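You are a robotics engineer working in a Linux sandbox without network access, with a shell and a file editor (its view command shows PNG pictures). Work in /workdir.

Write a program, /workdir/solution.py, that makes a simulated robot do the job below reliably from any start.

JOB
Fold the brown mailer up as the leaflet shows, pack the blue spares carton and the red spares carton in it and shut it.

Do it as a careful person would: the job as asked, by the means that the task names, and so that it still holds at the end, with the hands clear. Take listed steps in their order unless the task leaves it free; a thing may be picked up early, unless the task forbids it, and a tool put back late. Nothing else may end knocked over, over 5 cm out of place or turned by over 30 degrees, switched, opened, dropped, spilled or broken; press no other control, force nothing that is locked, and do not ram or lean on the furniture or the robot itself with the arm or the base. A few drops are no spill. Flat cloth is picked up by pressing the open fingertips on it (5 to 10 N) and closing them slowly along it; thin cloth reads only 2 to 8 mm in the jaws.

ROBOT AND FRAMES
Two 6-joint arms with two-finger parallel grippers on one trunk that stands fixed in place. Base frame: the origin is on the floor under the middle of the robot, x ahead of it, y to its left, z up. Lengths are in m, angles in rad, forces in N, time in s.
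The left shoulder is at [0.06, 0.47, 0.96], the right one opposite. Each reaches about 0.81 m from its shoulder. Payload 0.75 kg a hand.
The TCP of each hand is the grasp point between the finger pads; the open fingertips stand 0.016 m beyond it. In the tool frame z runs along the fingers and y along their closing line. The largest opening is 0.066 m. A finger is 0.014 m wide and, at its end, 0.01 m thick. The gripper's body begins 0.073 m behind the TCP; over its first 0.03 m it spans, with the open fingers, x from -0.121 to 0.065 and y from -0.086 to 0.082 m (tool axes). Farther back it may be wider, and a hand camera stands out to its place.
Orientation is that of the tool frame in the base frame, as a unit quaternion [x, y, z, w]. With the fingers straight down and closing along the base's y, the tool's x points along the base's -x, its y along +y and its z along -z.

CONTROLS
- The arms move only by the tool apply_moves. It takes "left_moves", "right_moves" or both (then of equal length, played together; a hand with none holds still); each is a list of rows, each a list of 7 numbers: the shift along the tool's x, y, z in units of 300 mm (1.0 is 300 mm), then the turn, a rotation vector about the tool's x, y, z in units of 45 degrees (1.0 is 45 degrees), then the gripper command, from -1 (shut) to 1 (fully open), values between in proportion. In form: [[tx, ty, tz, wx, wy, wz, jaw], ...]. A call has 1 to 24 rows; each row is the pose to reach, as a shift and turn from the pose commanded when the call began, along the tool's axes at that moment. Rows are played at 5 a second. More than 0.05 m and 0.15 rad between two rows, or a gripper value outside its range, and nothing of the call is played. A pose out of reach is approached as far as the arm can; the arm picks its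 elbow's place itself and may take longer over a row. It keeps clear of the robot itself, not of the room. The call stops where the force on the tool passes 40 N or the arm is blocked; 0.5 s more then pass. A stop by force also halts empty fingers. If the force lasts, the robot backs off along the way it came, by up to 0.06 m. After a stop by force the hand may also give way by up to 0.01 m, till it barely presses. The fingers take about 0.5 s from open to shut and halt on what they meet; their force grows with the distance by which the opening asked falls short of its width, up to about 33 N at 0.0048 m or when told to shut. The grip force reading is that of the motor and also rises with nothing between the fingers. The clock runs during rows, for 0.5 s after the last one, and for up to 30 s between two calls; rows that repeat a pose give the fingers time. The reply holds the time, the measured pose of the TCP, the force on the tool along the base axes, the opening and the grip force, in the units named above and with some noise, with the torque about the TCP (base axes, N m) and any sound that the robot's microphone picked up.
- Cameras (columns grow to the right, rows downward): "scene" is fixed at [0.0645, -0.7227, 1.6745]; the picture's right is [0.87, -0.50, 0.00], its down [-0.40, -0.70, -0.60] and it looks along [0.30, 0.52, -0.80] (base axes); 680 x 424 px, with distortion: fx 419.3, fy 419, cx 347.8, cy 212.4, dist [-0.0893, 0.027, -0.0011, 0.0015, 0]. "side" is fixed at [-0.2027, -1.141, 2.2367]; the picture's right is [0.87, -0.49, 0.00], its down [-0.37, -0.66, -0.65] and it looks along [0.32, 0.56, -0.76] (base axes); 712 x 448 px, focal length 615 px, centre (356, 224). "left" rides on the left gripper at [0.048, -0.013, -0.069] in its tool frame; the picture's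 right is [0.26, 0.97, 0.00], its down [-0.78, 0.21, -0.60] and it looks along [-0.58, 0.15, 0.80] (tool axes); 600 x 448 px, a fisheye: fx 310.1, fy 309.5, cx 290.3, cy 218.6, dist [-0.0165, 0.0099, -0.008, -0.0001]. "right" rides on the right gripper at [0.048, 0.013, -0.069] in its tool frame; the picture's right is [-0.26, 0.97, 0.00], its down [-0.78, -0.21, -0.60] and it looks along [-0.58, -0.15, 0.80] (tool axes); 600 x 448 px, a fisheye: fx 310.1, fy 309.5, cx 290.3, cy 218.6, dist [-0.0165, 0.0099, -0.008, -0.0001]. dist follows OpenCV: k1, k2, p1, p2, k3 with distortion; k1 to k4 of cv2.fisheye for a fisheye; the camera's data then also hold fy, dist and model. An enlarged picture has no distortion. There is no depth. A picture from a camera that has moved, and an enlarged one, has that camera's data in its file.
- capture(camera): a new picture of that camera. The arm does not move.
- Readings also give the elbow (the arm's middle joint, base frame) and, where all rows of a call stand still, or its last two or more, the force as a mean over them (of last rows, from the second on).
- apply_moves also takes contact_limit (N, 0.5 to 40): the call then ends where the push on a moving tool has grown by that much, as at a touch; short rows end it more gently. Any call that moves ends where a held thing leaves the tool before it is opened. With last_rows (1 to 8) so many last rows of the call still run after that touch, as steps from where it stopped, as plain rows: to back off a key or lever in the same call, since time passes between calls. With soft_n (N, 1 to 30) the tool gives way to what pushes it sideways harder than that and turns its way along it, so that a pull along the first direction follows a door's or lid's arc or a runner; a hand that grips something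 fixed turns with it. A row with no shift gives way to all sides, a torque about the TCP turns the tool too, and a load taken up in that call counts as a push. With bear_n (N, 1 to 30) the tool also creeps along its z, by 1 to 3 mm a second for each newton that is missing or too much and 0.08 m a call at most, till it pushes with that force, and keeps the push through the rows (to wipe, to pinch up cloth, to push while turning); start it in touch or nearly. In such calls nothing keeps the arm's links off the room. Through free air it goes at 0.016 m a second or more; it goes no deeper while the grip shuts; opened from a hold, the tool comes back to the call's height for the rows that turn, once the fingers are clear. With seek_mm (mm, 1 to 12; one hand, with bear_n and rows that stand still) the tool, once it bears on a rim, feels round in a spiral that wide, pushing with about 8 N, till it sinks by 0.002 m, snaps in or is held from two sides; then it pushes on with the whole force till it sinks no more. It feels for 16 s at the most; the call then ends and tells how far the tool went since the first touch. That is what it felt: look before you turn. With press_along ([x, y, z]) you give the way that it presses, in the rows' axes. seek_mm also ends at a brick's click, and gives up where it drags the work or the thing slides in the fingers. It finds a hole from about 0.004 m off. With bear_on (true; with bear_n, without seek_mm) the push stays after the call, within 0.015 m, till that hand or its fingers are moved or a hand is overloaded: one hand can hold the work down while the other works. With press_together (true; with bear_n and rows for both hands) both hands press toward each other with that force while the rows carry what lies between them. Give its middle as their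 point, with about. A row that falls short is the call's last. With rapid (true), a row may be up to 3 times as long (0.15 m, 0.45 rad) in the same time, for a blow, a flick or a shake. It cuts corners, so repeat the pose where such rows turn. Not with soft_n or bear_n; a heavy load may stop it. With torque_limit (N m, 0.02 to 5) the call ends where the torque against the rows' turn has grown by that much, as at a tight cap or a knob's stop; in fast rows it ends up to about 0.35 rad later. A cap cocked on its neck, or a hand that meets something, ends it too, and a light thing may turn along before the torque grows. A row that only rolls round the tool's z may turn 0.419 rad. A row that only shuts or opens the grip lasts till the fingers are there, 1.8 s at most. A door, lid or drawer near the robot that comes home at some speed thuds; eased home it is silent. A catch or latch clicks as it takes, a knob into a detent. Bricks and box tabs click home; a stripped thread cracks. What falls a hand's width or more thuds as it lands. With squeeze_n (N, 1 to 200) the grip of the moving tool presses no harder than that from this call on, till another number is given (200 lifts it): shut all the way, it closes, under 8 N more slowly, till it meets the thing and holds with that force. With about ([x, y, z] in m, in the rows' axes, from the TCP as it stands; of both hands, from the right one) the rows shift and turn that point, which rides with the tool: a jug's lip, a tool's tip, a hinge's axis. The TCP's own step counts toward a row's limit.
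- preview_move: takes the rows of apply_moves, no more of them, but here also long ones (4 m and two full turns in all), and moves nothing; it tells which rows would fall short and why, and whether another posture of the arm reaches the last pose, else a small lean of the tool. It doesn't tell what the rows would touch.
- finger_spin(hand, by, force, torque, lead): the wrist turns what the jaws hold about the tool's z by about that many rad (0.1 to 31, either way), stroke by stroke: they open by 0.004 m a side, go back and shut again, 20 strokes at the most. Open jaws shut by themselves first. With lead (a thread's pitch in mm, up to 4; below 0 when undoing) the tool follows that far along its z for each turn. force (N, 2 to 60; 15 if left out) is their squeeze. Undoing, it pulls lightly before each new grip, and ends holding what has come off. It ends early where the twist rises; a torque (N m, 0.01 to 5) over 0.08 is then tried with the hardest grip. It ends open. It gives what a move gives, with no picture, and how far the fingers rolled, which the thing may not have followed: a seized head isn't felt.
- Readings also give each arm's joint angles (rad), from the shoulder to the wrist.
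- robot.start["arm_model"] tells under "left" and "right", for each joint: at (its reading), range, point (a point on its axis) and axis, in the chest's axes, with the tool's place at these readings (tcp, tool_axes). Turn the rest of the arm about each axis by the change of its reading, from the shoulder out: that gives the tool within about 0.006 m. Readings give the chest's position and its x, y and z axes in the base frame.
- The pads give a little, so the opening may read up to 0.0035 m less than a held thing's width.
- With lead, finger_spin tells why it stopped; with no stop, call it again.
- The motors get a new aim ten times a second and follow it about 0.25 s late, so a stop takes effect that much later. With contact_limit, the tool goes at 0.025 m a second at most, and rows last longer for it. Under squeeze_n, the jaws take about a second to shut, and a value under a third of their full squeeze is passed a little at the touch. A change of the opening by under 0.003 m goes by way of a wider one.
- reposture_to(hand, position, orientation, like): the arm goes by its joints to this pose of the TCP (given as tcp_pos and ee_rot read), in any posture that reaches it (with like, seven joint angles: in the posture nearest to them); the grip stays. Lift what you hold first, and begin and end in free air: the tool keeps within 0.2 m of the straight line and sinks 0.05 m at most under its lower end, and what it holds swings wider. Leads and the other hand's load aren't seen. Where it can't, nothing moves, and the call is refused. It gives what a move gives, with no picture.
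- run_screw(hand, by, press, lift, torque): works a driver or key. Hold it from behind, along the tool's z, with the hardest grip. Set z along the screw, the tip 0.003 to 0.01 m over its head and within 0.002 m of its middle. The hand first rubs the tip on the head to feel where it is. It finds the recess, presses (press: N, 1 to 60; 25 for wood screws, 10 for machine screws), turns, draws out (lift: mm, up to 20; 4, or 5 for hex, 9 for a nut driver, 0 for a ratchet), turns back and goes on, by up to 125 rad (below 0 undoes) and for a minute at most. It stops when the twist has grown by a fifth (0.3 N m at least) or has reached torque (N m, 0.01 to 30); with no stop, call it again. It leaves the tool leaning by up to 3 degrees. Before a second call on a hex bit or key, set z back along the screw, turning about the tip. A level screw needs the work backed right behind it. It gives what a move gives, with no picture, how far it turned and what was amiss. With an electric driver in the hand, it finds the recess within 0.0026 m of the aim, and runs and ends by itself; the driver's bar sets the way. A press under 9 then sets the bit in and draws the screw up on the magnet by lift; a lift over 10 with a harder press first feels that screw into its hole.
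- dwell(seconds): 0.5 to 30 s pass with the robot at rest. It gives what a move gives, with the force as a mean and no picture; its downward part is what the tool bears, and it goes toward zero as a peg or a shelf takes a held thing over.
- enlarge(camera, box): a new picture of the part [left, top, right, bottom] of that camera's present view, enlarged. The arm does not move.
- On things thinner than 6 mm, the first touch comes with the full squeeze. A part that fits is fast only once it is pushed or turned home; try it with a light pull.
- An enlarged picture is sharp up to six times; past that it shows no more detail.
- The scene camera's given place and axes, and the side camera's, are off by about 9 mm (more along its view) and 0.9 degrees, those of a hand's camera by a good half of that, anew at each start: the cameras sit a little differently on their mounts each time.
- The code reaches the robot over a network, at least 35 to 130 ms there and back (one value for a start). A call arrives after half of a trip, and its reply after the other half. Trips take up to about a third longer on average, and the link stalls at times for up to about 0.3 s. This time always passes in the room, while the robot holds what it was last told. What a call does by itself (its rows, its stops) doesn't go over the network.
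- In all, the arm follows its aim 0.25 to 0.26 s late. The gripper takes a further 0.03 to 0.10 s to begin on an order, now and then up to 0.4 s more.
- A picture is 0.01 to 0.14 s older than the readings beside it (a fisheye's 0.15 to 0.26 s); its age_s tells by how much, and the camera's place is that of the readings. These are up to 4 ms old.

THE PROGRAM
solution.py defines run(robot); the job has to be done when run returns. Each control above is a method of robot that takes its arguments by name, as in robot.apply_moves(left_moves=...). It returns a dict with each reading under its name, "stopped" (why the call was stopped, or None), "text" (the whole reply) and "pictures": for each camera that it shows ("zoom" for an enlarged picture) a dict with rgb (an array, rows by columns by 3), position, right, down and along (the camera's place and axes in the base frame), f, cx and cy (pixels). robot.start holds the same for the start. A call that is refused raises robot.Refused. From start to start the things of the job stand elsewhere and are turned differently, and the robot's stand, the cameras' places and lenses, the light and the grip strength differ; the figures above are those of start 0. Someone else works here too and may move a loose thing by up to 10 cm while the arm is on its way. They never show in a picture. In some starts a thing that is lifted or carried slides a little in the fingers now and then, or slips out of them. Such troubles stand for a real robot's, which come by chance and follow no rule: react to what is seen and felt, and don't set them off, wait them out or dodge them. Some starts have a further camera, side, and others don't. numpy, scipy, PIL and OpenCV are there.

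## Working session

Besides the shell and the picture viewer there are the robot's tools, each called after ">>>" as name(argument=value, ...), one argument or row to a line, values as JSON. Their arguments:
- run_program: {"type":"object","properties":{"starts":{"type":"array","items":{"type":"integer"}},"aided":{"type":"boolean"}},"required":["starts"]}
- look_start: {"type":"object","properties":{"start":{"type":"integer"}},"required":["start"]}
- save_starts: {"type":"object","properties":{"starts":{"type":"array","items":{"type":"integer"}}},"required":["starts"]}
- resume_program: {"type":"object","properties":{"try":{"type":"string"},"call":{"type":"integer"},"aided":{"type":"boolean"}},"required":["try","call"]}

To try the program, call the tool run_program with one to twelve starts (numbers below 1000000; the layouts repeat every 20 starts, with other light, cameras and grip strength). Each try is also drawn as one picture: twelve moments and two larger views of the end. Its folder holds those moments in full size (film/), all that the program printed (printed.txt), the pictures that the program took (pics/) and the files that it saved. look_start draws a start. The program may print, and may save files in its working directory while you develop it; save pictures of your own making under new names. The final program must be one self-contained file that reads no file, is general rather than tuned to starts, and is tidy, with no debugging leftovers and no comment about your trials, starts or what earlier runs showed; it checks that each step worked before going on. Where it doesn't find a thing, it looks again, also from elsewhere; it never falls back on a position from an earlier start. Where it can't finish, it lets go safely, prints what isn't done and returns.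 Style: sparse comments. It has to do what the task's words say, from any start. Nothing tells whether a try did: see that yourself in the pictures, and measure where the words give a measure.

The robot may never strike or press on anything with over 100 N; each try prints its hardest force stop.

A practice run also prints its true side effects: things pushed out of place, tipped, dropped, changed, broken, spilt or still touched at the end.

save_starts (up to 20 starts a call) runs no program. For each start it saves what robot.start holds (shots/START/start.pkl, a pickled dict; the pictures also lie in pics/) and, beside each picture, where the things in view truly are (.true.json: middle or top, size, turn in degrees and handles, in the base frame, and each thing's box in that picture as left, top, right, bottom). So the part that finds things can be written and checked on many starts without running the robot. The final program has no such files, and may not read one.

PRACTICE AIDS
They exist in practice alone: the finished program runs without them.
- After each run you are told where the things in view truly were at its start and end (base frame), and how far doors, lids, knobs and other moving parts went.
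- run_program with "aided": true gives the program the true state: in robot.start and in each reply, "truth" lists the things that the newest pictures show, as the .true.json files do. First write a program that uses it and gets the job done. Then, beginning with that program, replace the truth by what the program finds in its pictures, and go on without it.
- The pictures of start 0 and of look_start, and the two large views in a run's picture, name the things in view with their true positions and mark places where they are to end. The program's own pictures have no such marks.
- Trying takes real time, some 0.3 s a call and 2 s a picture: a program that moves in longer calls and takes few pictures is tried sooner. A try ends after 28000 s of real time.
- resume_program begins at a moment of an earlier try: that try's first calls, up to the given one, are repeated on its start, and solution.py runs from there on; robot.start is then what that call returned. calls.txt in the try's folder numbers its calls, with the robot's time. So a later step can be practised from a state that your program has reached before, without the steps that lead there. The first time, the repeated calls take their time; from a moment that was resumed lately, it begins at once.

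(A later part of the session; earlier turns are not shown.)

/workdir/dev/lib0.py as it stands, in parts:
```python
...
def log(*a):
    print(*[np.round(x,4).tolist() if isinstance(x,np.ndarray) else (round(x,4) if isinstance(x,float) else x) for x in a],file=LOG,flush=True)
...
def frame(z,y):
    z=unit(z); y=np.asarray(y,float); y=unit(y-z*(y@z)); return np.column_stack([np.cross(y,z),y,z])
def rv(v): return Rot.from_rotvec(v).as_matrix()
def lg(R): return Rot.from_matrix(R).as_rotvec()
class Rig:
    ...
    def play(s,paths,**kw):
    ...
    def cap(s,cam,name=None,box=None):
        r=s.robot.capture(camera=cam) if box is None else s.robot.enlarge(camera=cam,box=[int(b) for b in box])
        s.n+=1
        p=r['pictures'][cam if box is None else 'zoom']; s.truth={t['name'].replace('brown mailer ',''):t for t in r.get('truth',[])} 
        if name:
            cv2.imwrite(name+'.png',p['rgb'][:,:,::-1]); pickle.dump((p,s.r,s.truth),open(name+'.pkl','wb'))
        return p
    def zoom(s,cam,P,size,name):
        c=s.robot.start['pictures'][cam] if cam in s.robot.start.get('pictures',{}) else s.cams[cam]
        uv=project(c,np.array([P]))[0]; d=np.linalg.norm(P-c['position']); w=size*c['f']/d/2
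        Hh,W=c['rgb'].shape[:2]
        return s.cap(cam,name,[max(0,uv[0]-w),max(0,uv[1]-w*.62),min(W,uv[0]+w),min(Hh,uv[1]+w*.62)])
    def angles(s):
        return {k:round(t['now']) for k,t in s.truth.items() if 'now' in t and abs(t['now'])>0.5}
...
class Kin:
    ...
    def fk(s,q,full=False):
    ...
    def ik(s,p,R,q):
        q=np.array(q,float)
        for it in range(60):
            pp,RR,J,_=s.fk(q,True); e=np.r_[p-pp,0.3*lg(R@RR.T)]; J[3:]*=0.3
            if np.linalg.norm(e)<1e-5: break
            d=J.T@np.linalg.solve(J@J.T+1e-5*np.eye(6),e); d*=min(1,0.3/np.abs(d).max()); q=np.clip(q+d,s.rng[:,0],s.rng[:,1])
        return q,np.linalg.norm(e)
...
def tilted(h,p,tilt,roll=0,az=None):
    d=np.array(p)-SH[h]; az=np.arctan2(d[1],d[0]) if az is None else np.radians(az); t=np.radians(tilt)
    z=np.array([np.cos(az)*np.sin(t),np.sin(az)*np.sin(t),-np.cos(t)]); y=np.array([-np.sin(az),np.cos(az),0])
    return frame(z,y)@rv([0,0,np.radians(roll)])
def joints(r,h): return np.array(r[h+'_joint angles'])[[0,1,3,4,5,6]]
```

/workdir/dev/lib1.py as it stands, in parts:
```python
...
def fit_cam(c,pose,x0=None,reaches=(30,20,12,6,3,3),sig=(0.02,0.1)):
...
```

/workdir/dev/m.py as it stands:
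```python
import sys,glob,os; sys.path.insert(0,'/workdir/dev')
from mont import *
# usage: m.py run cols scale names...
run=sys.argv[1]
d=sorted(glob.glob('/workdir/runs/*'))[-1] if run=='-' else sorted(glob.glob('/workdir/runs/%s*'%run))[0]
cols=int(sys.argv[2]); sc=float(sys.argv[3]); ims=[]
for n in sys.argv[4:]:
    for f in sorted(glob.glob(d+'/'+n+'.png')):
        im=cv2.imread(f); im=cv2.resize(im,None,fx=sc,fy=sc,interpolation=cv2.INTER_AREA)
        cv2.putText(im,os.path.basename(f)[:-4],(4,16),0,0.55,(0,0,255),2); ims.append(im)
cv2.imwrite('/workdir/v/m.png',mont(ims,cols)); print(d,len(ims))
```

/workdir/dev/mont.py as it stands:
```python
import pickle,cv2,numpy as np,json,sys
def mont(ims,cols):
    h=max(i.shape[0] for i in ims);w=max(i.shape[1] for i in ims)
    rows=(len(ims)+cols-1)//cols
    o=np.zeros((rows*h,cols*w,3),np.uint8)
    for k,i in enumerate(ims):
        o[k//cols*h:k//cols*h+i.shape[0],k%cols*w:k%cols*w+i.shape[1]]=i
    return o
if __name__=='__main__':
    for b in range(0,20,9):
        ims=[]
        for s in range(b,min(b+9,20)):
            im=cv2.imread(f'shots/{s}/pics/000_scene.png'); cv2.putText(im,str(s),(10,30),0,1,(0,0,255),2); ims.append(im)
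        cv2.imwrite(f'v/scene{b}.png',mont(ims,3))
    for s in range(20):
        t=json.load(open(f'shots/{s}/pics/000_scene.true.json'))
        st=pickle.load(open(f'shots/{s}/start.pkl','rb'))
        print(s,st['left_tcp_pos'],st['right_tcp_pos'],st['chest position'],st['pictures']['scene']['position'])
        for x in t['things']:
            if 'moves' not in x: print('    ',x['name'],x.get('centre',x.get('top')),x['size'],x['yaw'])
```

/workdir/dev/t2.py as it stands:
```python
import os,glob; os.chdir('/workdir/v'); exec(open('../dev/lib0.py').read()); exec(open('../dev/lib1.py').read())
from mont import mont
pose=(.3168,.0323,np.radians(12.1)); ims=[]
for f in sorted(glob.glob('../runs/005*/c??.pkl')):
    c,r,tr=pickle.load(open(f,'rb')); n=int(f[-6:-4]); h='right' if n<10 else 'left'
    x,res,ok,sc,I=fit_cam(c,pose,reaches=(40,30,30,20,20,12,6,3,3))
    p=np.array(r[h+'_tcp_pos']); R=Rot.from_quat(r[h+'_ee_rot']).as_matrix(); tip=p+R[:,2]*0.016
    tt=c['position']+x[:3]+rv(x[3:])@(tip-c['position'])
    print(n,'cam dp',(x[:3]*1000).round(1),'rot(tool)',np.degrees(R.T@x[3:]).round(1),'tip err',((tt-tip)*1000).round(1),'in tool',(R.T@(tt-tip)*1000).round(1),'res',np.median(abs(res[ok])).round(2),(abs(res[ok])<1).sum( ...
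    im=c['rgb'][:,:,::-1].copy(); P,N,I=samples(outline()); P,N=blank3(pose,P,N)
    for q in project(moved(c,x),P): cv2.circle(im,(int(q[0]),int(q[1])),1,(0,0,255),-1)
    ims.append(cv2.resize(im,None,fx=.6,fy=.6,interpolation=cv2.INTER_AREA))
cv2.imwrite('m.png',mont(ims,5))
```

View /workdir/v/m.png

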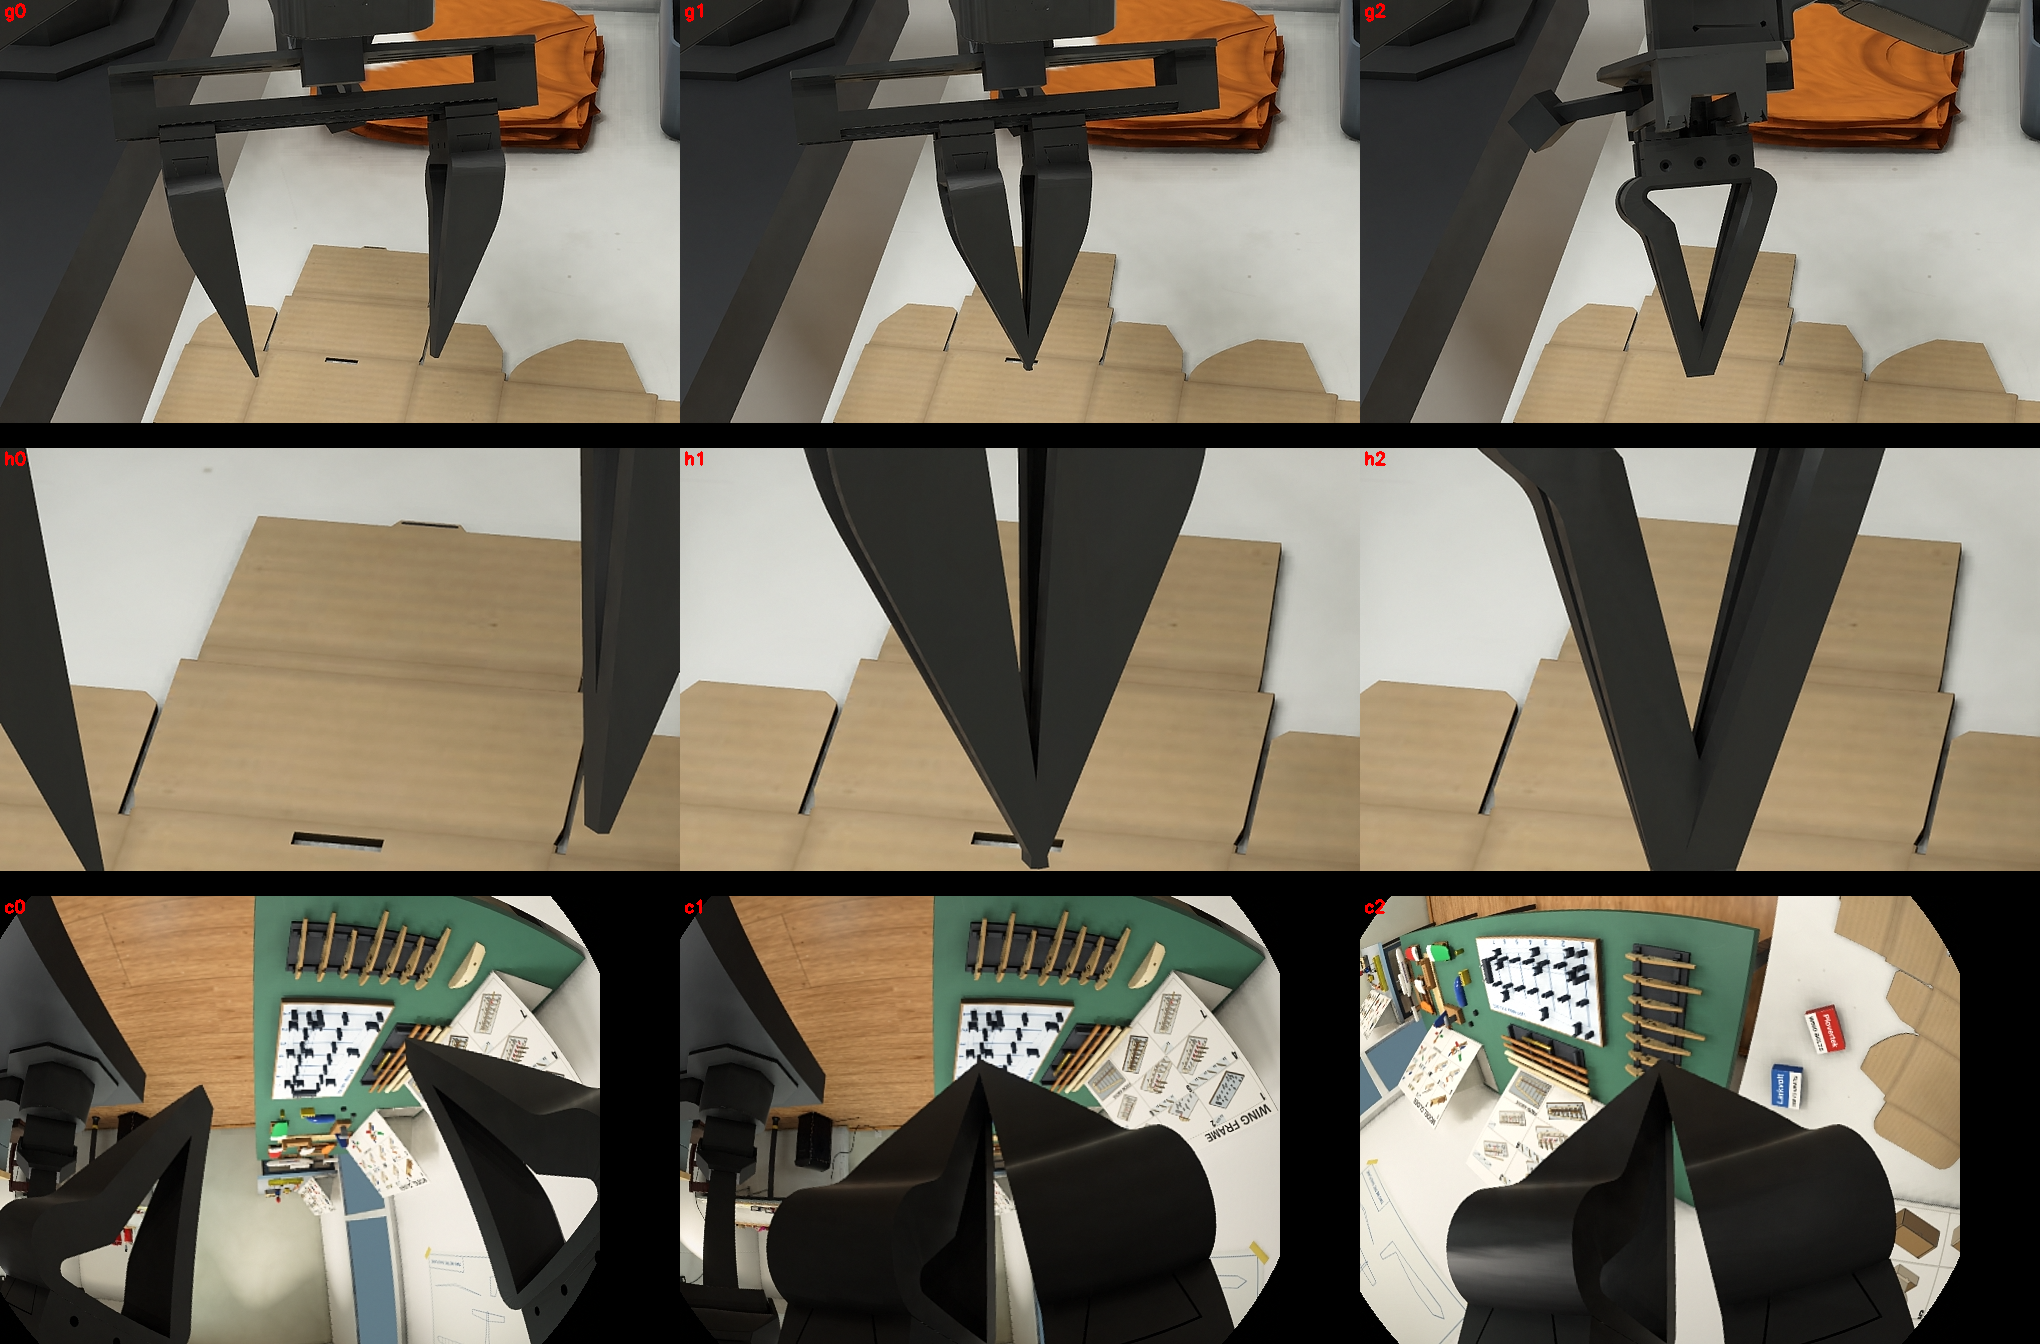

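```bash
cd /workdir; sed -i 's/^from mont/import sys; sys.path.insert(0,"..\/dev")\nfrom mont/' dev/t2.py; python3 dev/t2.py
```

```text
0 cam dp [-0.2 -4.6 -2. ] rot(tool) [ 1.4  0.2 -1. ] tip err [ 0.8 -5.3 -1.8] in tool [ 3.8 -3.8  1.8] res 0.28 293
1 cam dp [ 0.6 -4.8 -2.2] rot(tool) [ 1.3  0.2 -1.2] tip err [ 1.3 -5.4 -2.1] in tool [ 3.7 -4.2  2.1] res 0.3 272
2 cam dp [ 0.3 -4.6 -1.6] rot(tool) [ 1.2  0.3 -1.2] tip err [ 0.8 -5.2 -1.6] in tool [ 3.8 -3.7  1.6] res 0.27 257
3 cam dp [-0.1 -3.  -4.3] rot(tool) [ 0.7  0.3 -1.6] tip err [-0.4 -2.9 -4.4] in tool [ 4.5 -1.2  2.6] res 0.2 171
4 cam dp [-0.6 -2.7 -4.7] rot(tool) [ 1.   0.4 -1.4] tip err [-0.4 -3.  -4.9] in tool [ 4.8 -1.   2.8] res 0.18 182
5 cam dp [-3.2 -0.5 -4.4] rot(tool) [ 1.3 -0.4 -1.5] tip err [-2.5 -1.3 -3.9] in tool [ 3.3 -2.7  2.2] res 0.21 193
6 cam dp [ 5.  -2.8 -2.6] rot(tool) [-0.3  0.  -1.8] tip err [ 3.2 -3.3 -3.4] in tool [5.2 0.  2.4] res 0.19 217
7 cam dp [ 2.8  0.1 -4.1] rot(tool) [-0.2 -1.3 -1.6] tip err [ 1.5  1.5 -1.8] in tool [-0.  -0.6  2.8] res 0.28 254
8 cam dp [ 1.5 -0.  -4.4] rot(tool) [-0.2 -1.2 -1.6] tip err [ 0.3  1.6 -2.5] in tool [0.5 0.6 2.9] res 0.26 239
9 cam dp [ 2.5 -0.2 -3.6] rot(tool) [-0.  -1.1 -1.6] tip err [ 1.3  1.4 -1.9] in tool [-0.4 -0.6  2.6] res 0.22 244
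10 cam dp [-1.7 -0.5 -4.5] rot(tool) [-2.1 -1.  -3. ] tip err [ 2.9  2.7 -3.2] in tool [0.1 4.  3.2] res 0.21 237
11 cam dp [-0.7 -1.  -4.9] rot(tool) [-1.8 -0.9 -2.7] tip err [ 3.4  1.9 -3.6] in tool [-0.8  3.9  3.6] res 0.16 188
12 cam dp [-0.7 -1.4 -4.6] rot(tool) [-1.8 -0.8 -2.6] tip err [ 3.2  1.5 -3.5] in tool [-1.   3.4  3.5] res 0.18 179
13 cam dp [-1.7 -3.5 -3. ] rot(tool) [-0.9 -0.7 -2.1] tip err [ 0.9 -1.7 -2. ] in tool [-0.7 -0.3  2.7] res 0.19 212
14 cam dp [-1.  -3.2 -3.4] rot(tool) [-0.9 -0.7 -2. ] tip err [ 1.5 -1.6 -2.5] in tool [-0.7  0.4  3.2] res 0.12 151
15 cam dp [-0.5 -5.5 -2.3] rot(tool) [-1.1 -0.3 -2. ] tip err [ 2.2 -6.3 -0.5] in tool [-4.3  3.7  3.6] res 0.12 190
16 cam dp [-3.1 -1.5 -3.4] rot(tool) [-0.1 -0.6 -2. ] tip err [-3.   0.5 -3.7] in tool [3.7 2.1 2.2] res 0.19 179
17 cam dp [-4.1 -3.4 -2.2] rot(tool) [-0.1  0.1 -2.1] tip err [-4.2 -1.8 -3.2] in tool [ 5.  -1.4  2. ] res 0.2 211
18 cam dp [-3.9 -3.5 -2.2] rot(tool) [-0.1  0.2 -2.1] tip err [-4.1 -1.9 -3.3] in tool [ 4.9 -1.5  2.1] res 0.2 211
19 cam dp [-1.8 -2.4 -4.7] rot(tool) [-0.5 -0.8 -2. ] tip err [-0.3 -0.3 -4.6] in tool [1.8 1.3 4.1] res 0.16 224
```

View /workdir/v/m.png

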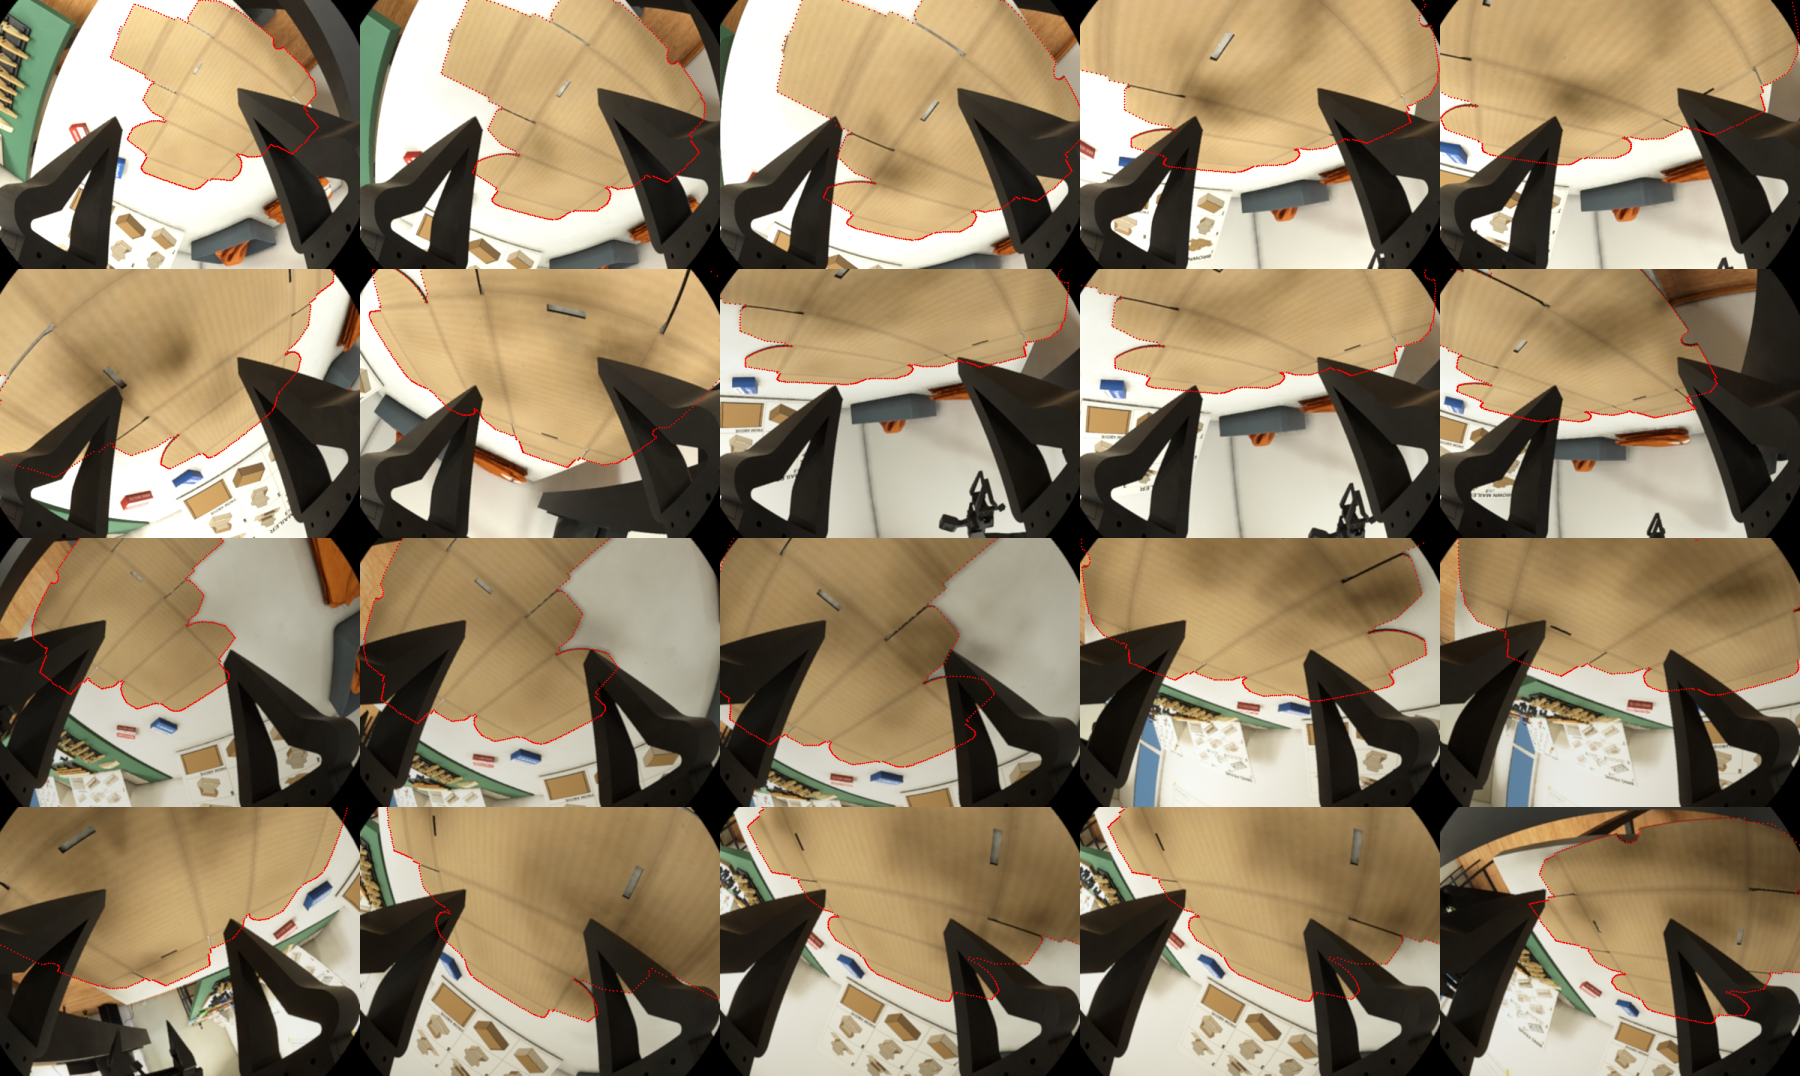

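```bash
cd /workdir
cat > dev/t3.py <<'E'
import os,glob; os.chdir('/workdir/v'); exec(open('../dev/lib0.py').read()); exec(open('../dev/lib1.py').read())
pose=(.3168,.0323,np.radians(12.1)); st=pickle.load(open('../shots/13/start.pkl','rb'))
D={'left':[],'right':[]}
for f in sorted(glob.glob('../runs/005*/c??.pkl')):
    c,r,tr=pickle.load(open(f,'rb')); n=int(f[-6:-4]); h='right' if n<10 else 'left'
    x,res,ok,sc,I=fit_cam(c,pose,reaches=(40,30,30,20,20,12,6,3,3))
    p=np.array(r[h+'_tcp_pos']); R=Rot.from_quat(r[h+'_ee_rot']).as_matrix()
    A=np.array([c['right'],c['down'],c['along']]).T
    print(n,(R.T@(c['position']-p)*1000).round(1),np.degrees(lg(R.T@A)).round(2))
    D[h].append((joints(r,h),p,R,c['position'],x))
for h in H:
    K=Kin(st,h)
    def f(z,sag):
        out=[]
        for q,p,R,cp,x in D[h]:
            _,_,J,pts=K.fk(q,True)
            dq=z[:6].copy()
            if sag:
                # gravity torque of point masses
                com=[(2,(pts[1]+pts[2])/2,.8),(3,(pts[2]+pts[4])/2,.7),(5,pts[5],.7)]
                tau=np.array([sum(m*9.8*-np.cross(J[3:,k],c-pts[k])[2] for n,c,m in com if k<n) for k in range(6)])
                dq+=tau*z[12:18]*0.01
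            e=J@dq; dp=e[:3]+np.cross(e[3:],cp-p)+R@z[6:9]; dr=e[3:]+R@z[9:12]
            out+=[(dp-x[:3])*1000,np.degrees(dr-x[3:])*3]
        return np.r_[np.concatenate(out),z[:6]/.05,z[6:9]/.005,z[9:12]/.01,z[12:]/2]
    for sag in(0,1):
        z=least_squares(f,np.zeros(18),args=(sag,)).x
        print(h,sag,'dq',np.degrees(z[:6]).round(2),'cam',(z[6:9]*1000).round(1),np.degrees(z[9:12]).round(2),z[12:].round(2))
        r=f(z,sag)[:60].reshape(10,6); print(r.std(0).round(2))
    print(r.round(1))
E
python3 dev/t3.py
```

```text
0 [ 46.3  12.7 -68.2] [-25.74 -33.44 100.8 ]
1 [ 47.9  13.  -67.9] [-25.71 -33.53 100.83]
2 [ 47.7  12.8 -68. ] [-25.65 -33.46 100.82]
3 [ 47.5  12.9 -68.3] [-25.87 -33.72 100.73]
4 [ 47.1  12.9 -68.1] [-25.56 -33.45 100.75]
5 [ 48.1  12.6 -68.5] [-25.63 -33.54 100.93]
6 [ 47.5  12.6 -68.6] [-25.59 -33.32 100.76]
7 [ 48.2  12.7 -68.7] [-25.52 -33.39 100.68]
8 [ 47.6  12.2 -68.8] [-25.61 -33.36 100.67]
9 [ 48.1  13.  -68.9] [-25.64 -33.34 100.89]
10 [ 46.4 -12.8 -69.5] [-31.17 -24.    72.54]
11 [ 47.5 -13.1 -69.2] [-31.27 -24.07  72.52]
12 [ 47.6 -13.1 -68.9] [-31.28 -24.08  72.51]
13 [ 47.3 -12.7 -69.5] [-31.2  -24.18  72.59]
14 [ 46.5 -13.  -68.9] [-31.1  -23.98  72.46]
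15 [ 48.  -11.9 -69.8] [-31.12 -24.01  72.72]
16 [ 47.5 -13.6 -69.6] [-31.   -23.99  72.39]
17 [ 47.4 -12.7 -69.4] [-31.06 -24.13  72.69]
18 [ 47.5 -12.9 -69.6] [-31.07 -24.08  72.46]
19 [ 47.2 -13.6 -70. ] [-30.95 -24.1   72.49]
left 0 dq [ 0.66 -0.22  0.29 -1.35 -0.64  3.81] cam [0.6 3.2 4.2] [-0.81 -0.2  -0.19] [0. 0. 0. 0. 0. 0.]
[0.53 0.52 0.5  0.49 0.23 0.22]
left 1 dq [ 0.67 -0.65  0.24 -1.34 -0.68  3.8 ] cam [0.6 3.3 4.3] [-0.81 -0.2  -0.19] [-0.    0.13  0.05  0.01  0.37  0.  ]
[0.54 0.49 0.47 0.46 0.26 0.22]
[[ 1.1 -0.2 -0.3  0.4  0.2 -0.3]
 [ 0.   0.2  0.2  0.3 -0.1 -0.4]
 [-0.2  0.5 -0.1 -0.  -0.2 -0.6]
 [ 0.5  0.1 -0.  -0.5  0.4 -0.4]
 [-0.6 -0.2  0.1 -0.2  0.2  0.2]
 [-0.5  0.6  0.  -1.1  0.1 -0.1]
 [ 0.3 -1.2  0.1  0.3  0.6 -0. ]
 [ 0.5  0.2 -0.6 -0.5  0.  -0.1]
 [ 0.2  0.3 -0.6 -0.6 -0.  -0.1]
 [-0.7  0.4  1.2  0.1  0.6  0. ]]
right 0 dq [ 0.02  0.48 -0.55 -0.99  0.73 -0.66] cam [ 4.  -0.3  0.7] [ 0.35 -0.42  0.01] [0. 0. 0. 0. 0. 0.]
[0.6  0.5  0.31 0.32 0.26 0.41]
right 1 dq [ 0.03  0.69 -0.77 -1.    0.74 -0.64] cam [ 4.  -0.3  0.7] [ 0.34 -0.44  0.01] [ 0.   -0.06  0.14  0.01  0.33  0.  ]
[0.56 0.53 0.27 0.33 0.24 0.41]
[[ 0.6 -0.1  0.4 -0.1  0.3 -0.3]
 [-0.2 -0.   0.5  0.2  0.2 -0.1]
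 [ 0.  -0.3 -0.2  0.5 -0.   0. ]
 [ 0.3 -0.6 -0.2  0.2  0.2  0.1]
 [ 1.  -1.2  0.   0.4  0.3  0.8]
 [-0.   0.1 -0.4  0.5 -0.   0.4]
 [-0.6  0.4 -0.2  0.1 -0.4 -0.7]
 [-0.9  0.6 -0.2 -0.5 -0.3 -0.5]
 [-0.   0.4  0.3 -0.4 -0.3 -0.3]
 [-0.8  0.6 -0.1  0.1 -0.3 -0. ]]
```

```bash
cd /workdir
cat > dev/lib2.py <<'E'
TIP=0.016
FRIC=np.radians([0.3,0.85,0.7,0.6,0.4,0.5])
class Bot(Rig):
    def __init__(s,robot,dq):
        Rig.__init__(s,robot); s.K={h:Kin(robot.start,h) for h in H}; s.dq=dq
        s.q={h:joints(s.r,h) for h in H}; s.c={h:np.zeros(6) for h in H}; s.aim={h:s.tip(h) for h in H}
    def tip(s,h):
        q=joints(s.r,h); p0,R0=s.K[h].fk(q); p1,R1=s.K[h].fk(q+s.dq[h]); p,R=s.pose(h)
        R=R1@R0.T@R; return p+p1-p0+R[:,2]*TIP,R
    def seg(s,h,way,step=0.04,turn=0.12):
        p0,R0=s.aim[h]; j0=s.jaw[h]; out=[]
        for w in way:
            p,R,j,st=(list(w)+[None]*3)[:4]
            p=p0 if p is None else np.asarray(p,float); R=R0 if R is None else R; j=j0 if j is None else j; st=st or step
            d=lg(R0.T@R); n=int(max(1,np.ceil(np.linalg.norm(p-p0)/st-1e-6),np.ceil(np.linalg.norm(d)/turn)))
            out+=[(p0+(p-p0)*k/n,R0@rv(d*k/n),j) for k in range(1,n+1)]
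            p0,R0,j0=p,R,j
        return out
    def mv(s,step=0.03,comp=1.0,opts={},**ways):
        paths={}
        for h,way in ways.items():
            K=s.K[h]; rows=[]
            for p,R,j in s.seg(h,way,step):
                q,e=K.ik(p-R[:,2]*TIP,R,s.q[h]+s.dq[h]); q=q-s.dq[h]
                if e>1e-3 or abs(q[4])<0.15: log('IK!',h,e,np.degrees(q).round(0))
                s.c[h]=np.clip(s.c[h]+(q-s.q[h])*3,-FRIC,FRIC); s.q[h]=q
                rows.append((*K.fk(q+s.c[h]*comp),j)); s.aim[h]=(p,R)
            paths[h]=rows
        ok=s.play(paths,**opts)
        extra=[l for l in s.r['text'].split('\n') if not l.startswith(('time','left_','right_','chest','left joints','right joints'))]
        if extra: log('TEXT',extra)
        if not ok:
            for h in ways: s.q[h]=joints(s.r,h); s.aim[h]=s.tip(h); s.c[h]*=0
        return ok
    def st(s,h,tag=''):
        p,R=s.tip(h); a,Ra=s.aim[h]
        log(tag,h[0],'t',s.r['time'],'tip',(s.loc(p)).round(1),'err',(s.B[1].T@(p-a)*1000).round(1),'F',(s.B[1].T@s.r[h+'_ft_force']).round(1),'w',round(s.r[h+'_width']*1000,1))
    def setB(s,x,y,a): s.B=(np.array([x,y,0.74]),rv([0,0,a]))
    def W(s,u,v,z): return s.B[0]+s.B[1]@np.array([u,v,z])/1000
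    def loc(s,p): return s.B[1].T@(p-s.B[0])*1000
    def D(s,u,v,z): return s.B[1]@np.array([u,v,z],float)
    def look(s,name,at=(40,0,30),size=0.5,cam='scene'):
        s.zoom(cam,s.W(*at),size,name); m=s.truth.get('brown mailer')
        log('  ##',name,s.angles(),(m['centre'],m['yaw'],m['tilt']) if m else None)
DQ13={'left':np.radians([0.66,-0.22,0.29,-1.35,-0.64,3.81]),'right':np.radians([0.02,0.48,-0.55,-0.99,0.73,-0.66])}
E
cat > dev/e3.py <<'E'
def run(robot):
    g=Bot(robot,DQ13); g.setB(.3168,.0323,np.radians(12.1)); W=g.W
    pl=W(0,30,60); pr=W(25,-235,60)
    Rr=frame(g.D(0,np.sin(.3),-np.cos(.3)),g.D(-1,0,0))
    g.mv(left=[(pl,tilted('left',pl,20),-1)],right=[(pr,Rr,-1)]); g.st('left'); g.st('right')
    for z in (15,8,4,0,-4,-8,-12):
        g.mv(left=[(W(0,30,z+3),)],right=[(W(25,-225,z),)],step=.01); g.st('left',z); g.st('right',z)
    g.mv(right=[(W(25,-225,10),),(W(25,-225,-1),)],step=.005); g.st('right')
    g.look('a0',(25,-180,10),0.25)
    for v in (-218,-214,-210):
        g.mv(right=[(W(25,v,-1),)],step=.003); g.st('right',v)
    g.look('a1',(25,-180,10),0.25)
    for i,a in enumerate((4,8,15,25,40)):
        a=np.radians(a); g.mv(right=[(W(25,-93.3-116*np.cos(a),116*np.sin(a)),)],step=.004); g.st('right',a)
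        g.look('a%d'%(i+2),(25,-160,20),0.3)
    g.mv(right=[(W(25,-235,80),)]); g.look('a8',(25,-160,20),0.3)
E
cat dev/lib0.py dev/lib1.py dev/lib2.py dev/e3.py > solution.py
```

```text
(no output)
```

>>> run_program(
  starts=[13],
  aided=true,
)

```text
start 13: the program ran to its end; ended at 27 s after 26 calls; force stops 2, the hardest at 40 N; side effects: mailer is still touched; picture: runs/006_start13/film.png
truly, at the start (base frame, m): brown mailer middle [0.317, 0.032, 0.741], turned -78.0 degrees; blue spares carton middle [0.61, -0.041, 0.748], turned 20.0 degrees; brown mailer inside top [0.32, 0.033, 0.743], turned -78.0 degrees; red spares carton middle [0.58, -0.141, 0.748], turned -134.0 degrees; brown mailer back wall middle [0.395, 0.049, 0.741], turned to -0.0 degrees (shut 90.0, open 0.0); brown mailer left back ear middle [0.37, 0.158, 0.741], turned to 0.0 degrees (shut 90.0, open 0.0); brown mailer left outer wall middle [0.291, 0.152, 0.741], turned to -0.0 degrees (shut 90.0, open 0.0); brown mailer left wall top middle [0.284, 0.183, 0.741], turned to -0.0 degrees (shut 90.0, open 0.0); brown mailer front wall middle [0.238, 0.015, 0.741], turned to 0.0 degrees (shut 90.0, open 0.0); brown mailer left front ear middle [0.216, 0.125, 0.741], turned to -0.0 degrees (shut 90.0, open 0.0); brown mailer left lid wing middle [0.451, 0.166, 0.741], turned to 0.0 degrees (shut 90.0, open 0.0); brown mailer lid middle [0.472, 0.065, 0.741], turned to -0.0 degrees (shut 90.0, open 0.0); brown mailer left inner wall middle [0.278, 0.214, 0.741], turned to -0.0 degrees (shut 90.0, open 0.0); brown mailer right back ear middle [0.417, -0.062, 0.741], turned to 0.0 degrees (shut 90.0, open 0.0); brown mailer right outer wall middle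 [0.342, -0.088, 0.741], turned to -0.0 degrees (shut 90.0, open 0.0); brown mailer right lid wing middle [0.494, -0.036, 0.741], turned to 0.0 degrees (shut 90.0, open 0.0)
truly, at the end (base frame, m): brown mailer middle [0.319, 0.028, 0.741], turned -78.0 degrees; blue spares carton middle [0.61, -0.041, 0.748], turned 20.0 degrees; brown mailer inside top [0.323, 0.028, 0.743], turned -78.0 degrees; red spares carton middle [0.58, -0.141, 0.748], turned -134.0 degrees; brown mailer front wall middle [0.241, 0.011, 0.742], turned to 0.2 degrees (shut 90.0, open 0.0); brown mailer left outer wall middle [0.293, 0.147, 0.742], turned to 0.1 degrees (shut 90.0, open 0.0); brown mailer back wall middle [0.398, 0.045, 0.742], turned to 0.0 degrees (shut 90.0, open 0.0); brown mailer right inner wall middle [0.358, -0.155, 0.742], turned to -0.0 degrees (shut 90.0, open 0.0); brown mailer left front ear middle [0.218, 0.121, 0.742], turned to 0.0 degrees (shut 90.0, open 0.0); brown mailer left back ear middle [0.373, 0.154, 0.742], turned to 0.0 degrees (shut 90.0, open 0.0); brown mailer left wall top middle [0.286, 0.179, 0.742], turned to -0.0 degrees (shut 90.0, open 0.0); brown mailer right wall top middle [0.352, -0.124, 0.742], turned to -0.1 degrees (shut 90.0, open 0.0); brown mailer right outer wall middle [0.345, -0.092, 0.742], turned to 0.0 degrees (shut 90.0, open 0.0); brown mailer left inner wall middle [0.28, 0.21, 0.742], turned to -0.0 degrees (shut 90.0, open 0.0); brown mailer right back ear middle [0.42, -0.066, 0.742], turned to 0.0 degrees (shut 90.0, open 0.0); brown mailer right front ear middle [0.266, -0.099, 0.742], turned to 0.0 degrees (shut 90.0, open 0.0)
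truly, parts that move: brown mailer back wall turns from 90 (shut) to 0 (open) degrees: -0 at the start, -0 to -0 on the way, 0 at the end; brown mailer left back ear turns from 90 (shut) to 0 (open) degrees: 0 at the start, 0 to 0 on the way, 0 at the end; brown mailer left outer wall turns from 90 (shut) to 0 (open) degrees: -0 at the start, -0 to 0.1 on the way, 0.1 at the end; brown mailer left wall top turns from 90 (shut) to 0 (open) degrees: -0 at the start, -0 to -0 on the way, -0 at the end; brown mailer front wall turns from 90 (shut) to 0 (open) degrees: 0 at the start, 0 to 0.2 on the way, 0.2 at the end; brown mailer left front ear turns from 90 (shut) to 0 (open) degrees: -0 at the start, -0 to -0 on the way, 0 at the end; brown mailer left lid wing turns from 90 (shut) to 0 (open) degrees: 0 at the start, 0 to 0 on the way, 0 at the end; brown mailer lid turns from 90 (shut) to 0 (open) degrees: -0 at the start, -0 to -0 on the way, -0 at the end
```

```bash
cd /workdir; cat > dev/l.sh <<'E'
#!/bin/bash
d=$(ls -d /workdir/runs/* | tail -1); echo $d; cat $d/log.txt | cut -c1-${1:-220}; tail -5 $d/printed.txt
E
chmod +x dev/l.sh; dev/l.sh; python3 dev/m.py - 3 0.7 'a?'
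```

```text
/workdir/runs/006_start13
 l t 4.0 tip [-4.0, 32.2, 56.5] err [-4.0, 2.2, -3.5] F [-0.0, -2.5, 3.2] w 0.2
 r t 4.0 tip [25.5, -232.3, 59.2] err [0.5, 2.7, -0.8] F [-8.2, -1.6, 2.2] w 0.0
15 l t 5.6 tip [-4.7, 32.0, 15.4] err [-4.7, 2.0, -2.6] F [-0.3, -1.1, 3.5] w 0.2
15 r t 5.6 tip [26.4, -223.0, 15.0] err [1.4, 2.0, -0.0] F [-7.7, -3.1, 3.8] w 0.0
8 l t 6.5 tip [-4.7, 32.0, 8.4] err [-4.7, 2.0, -2.6] F [0.4, -2.4, 2.7] w 0.2
8 r t 6.5 tip [26.9, -222.2, 7.6] err [1.9, 2.8, -0.4] F [-7.6, -4.0, 3.1] w 0.0
4 l t 7.5 tip [-4.6, 31.4, 7.0] err [-4.6, 1.4, -0.0] F [-1.9, 6.9, 11.1] w 0.2
4 r t 7.5 tip [27.2, -221.4, 4.3] err [2.2, 3.6, 0.3] F [-5.5, -3.3, 4.1] w 0.0
0 l t 8.3 tip [-3.8, 29.7, 7.0] err [-3.8, -0.3, 4.0] F [-4.0, 9.4, 16.5] w 0.2
0 r t 8.3 tip [27.0, -221.5, 1.0] err [2.0, 3.5, 1.0] F [-8.7, -4.4, 7.6] w 0.0
-4 l t 9.2 tip [-3.3, 28.7, 7.1] err [-3.3, -1.3, 8.1] F [-6.4, 13.2, 21.4] w 0.2
-4 r t 9.2 tip [27.1, -221.5, 0.9] err [2.1, 3.5, 4.9] F [-10.9, -7.5, 17.6] w 0.0
-8 l t 10.0 tip [-3.0, 27.7, 6.7] err [-3.0, -2.3, 11.7] F [-8.0, 19.9, 29.5] w 0.2
-8 r t 10.0 tip [27.3, -221.5, 0.8] err [2.3, 3.5, 8.8] F [-13.0, -9.7, 23.4] w 0.0
STOP stopped in row 1 (left hand): the force on the tool passed its limit at 40 N (the readings are from after the stop); the commanded pose is now the measured one
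TEXT ['stops so far: 1, the hardest at 40 N', 'stopped in row 1 (left hand): the force on the tool passed its limit at 40 N (the readings are from after the stop); the commanded pose is now the measured one']
-12 l t 11.0 tip [-1.7, 26.4, 7.7] err [0.0, 0.0, 0.0] F [0.2, -0.6, 1.5] w 0.2
-12 r t 11.0 tip [26.8, -221.5, 1.2] err [0.0, 0.0, 0.0] F [-1.9, -1.2, 3.8] w 0.0
TEXT ['stops so far: 1, the hardest at 40 N']
 r t 12.7 tip [23.2, -224.9, 1.2] err [-1.8, 0.1, 2.2] F [-6.7, -3.5, 15.8] w 0.0
  ## a0 {} ([0.319, 0.028, 0.742], -78.0, 0)
TEXT ['stops so far: 1, the hardest at 40 N']
-218 r t 14.1 tip [23.5, -224.7, 1.2] err [-1.5, -6.7, 2.2] F [-20.7, -14.0, 20.3] w 0.0
TEXT ['stops so far: 1, the hardest at 40 N']
-214 r t 15.2 tip [23.8, -224.6, 1.0] err [-1.2, -10.6, 2.0] F [-21.8, -15.3, 22.5] w 0.0
STOP stopped in row 2 (right hand): the force on the tool passed its limit at 40 N (the readings are from after the stop); the commanded pose is now the measured one
TEXT ['stops so far: 2, the hardest at 40 N', 'stopped in row 2 (right hand): the force on the tool passed its limit at 40 N (the readings are from after the stop); the commanded pose is now the measured one']
-210 r t 16.6 tip [19.7, -224.2, 1.4] err [0.0, 0.0, 0.0] F [-2.9, -2.1, 8.3] w 12.3
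  ## a1 {} ([0.319, 0.028, 0.741], -78.0, 0)
TEXT ['stops so far: 2, the hardest at 40 N']
0.0698 r t 18.4 tip [27.3, -213.0, 4.4] err [2.3, -4.0, -3.7] F [-8.2, -4.8, 2.7] w 0.0
  ## a2 {} ([0.319, 0.028, 0.741], -78.0, 0)
TEXT ['stops so far: 2, the hardest at 40 N']
0.1396 r t 19.9 tip [28.9, -210.1, 14.9] err [3.9, -1.9, -1.2] F [-1.2, -0.7, -6.0] w 0.0
  ## a3 {} ([0.319, 0.028, 0.741], -78.0, 0)
TEXT ['stops so far: 2, the hardest at 40 N']
0.2618 r t 21.5 tip [28.4, -207.7, 29.5] err [3.4, -2.3, -0.5] F [-1.7, -1.7, -5.4] w 0.0
  ## a4 {} ([0.319, 0.028, 0.741], -78.0, 0)
TEXT ['stops so far: 2, the hardest at 40 N']
0.4363 r t 23.6 tip [26.8, -200.7, 47.6] err [1.8, -2.2, -1.4] F [-1.1, -1.0, -5.8] w 0.0
  ## a5 {} ([0.319, 0.028, 0.741], -78.0, 0)
TEXT ['stops so far: 2, the hardest at 40 N']
0.6981 r t 26.1 tip [27.7, -185.3, 73.7] err [2.7, -3.1, -0.8] F [-0.2, -1.0, -6.1] w 0.0
  ## a6 {} ([0.319, 0.028, 0.741], -78.0, 0)
TEXT ['stops so far: 2, the hardest at 40 N']
  ## a8 {} ([0.319, 0.028, 0.741], -78.0, 0)
/workdir/runs/006_start13 8
```

```bash
cd /workdir; python3 dev/m.py - 3 0.7 'a[0-2]'
```

```text
/workdir/runs/006_start13 3
```

View /workdir/v/m.png

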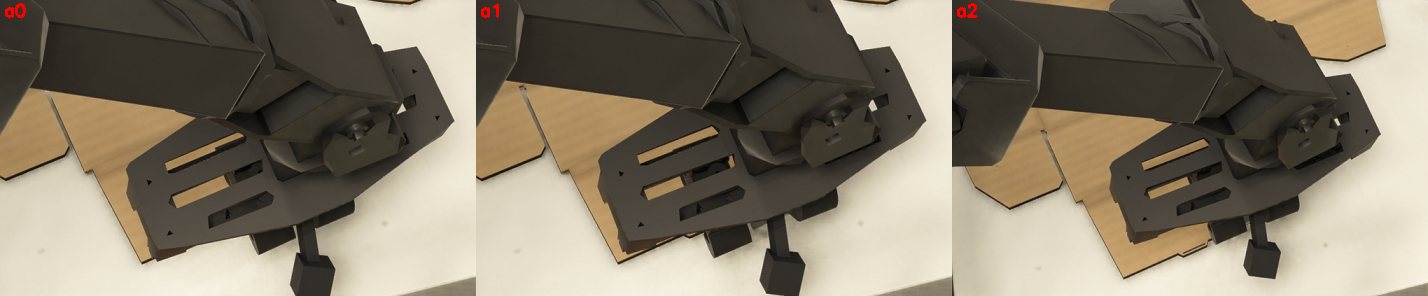

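```bash
cd /workdir
sed -i "s/('time','left_'/('stops so far','stopped in','time','left_'/" dev/lib2.py
cat >> dev/lib2.py <<'E'
def hl(g,h,name):
    g.cap(h,name); m=g.truth.get('brown mailer')
    log('  ##',name,g.angles(),(m['centre'],m['yaw'],m['tilt']) if m else None)
E
cat > dev/e3.py <<'E'
def run(robot):
    g=Bot(robot,DQ13); g.setB(.3168,.0323,np.radians(12.1)); W=g.W
    pl=W(0,30,60); pr=W(25,-235,60)
    Rr=frame(g.D(0,np.sin(.3),-np.cos(.3)),g.D(-1,0,0))
    g.mv(left=[(pl,tilted('left',pl,20),-1)],right=[(pr,Rr,-1)])
    g.mv(left=[(W(0,30,12),),(W(0,30,3),None,None,.003)],right=[(W(25,-226,12),),(W(25,-226,2.5),None,None,.003)]); g.st('left'); g.st('right')
    hl(g,'right','a0')
    for v in (-220,-216,-212):
        g.mv(right=[(W(25,v,2.5),)],step=.002); g.st('right',v)
    hl(g,'right','a1')
    for i,a in enumerate((4,8,15,25,40)):
        a=np.radians(a); g.mv(right=[(W(25,-93.3-117*np.cos(a),1.5+117*np.sin(a)),)],step=.003); g.st('right',a)
        hl(g,'right','a%d'%(i+2))
    g.mv(right=[(W(25,-235,80),)]); hl(g,'right','a8')
E
cat dev/lib0.py dev/lib1.py dev/lib2.py dev/e3.py > solution.py
```

```text
(no output)
```

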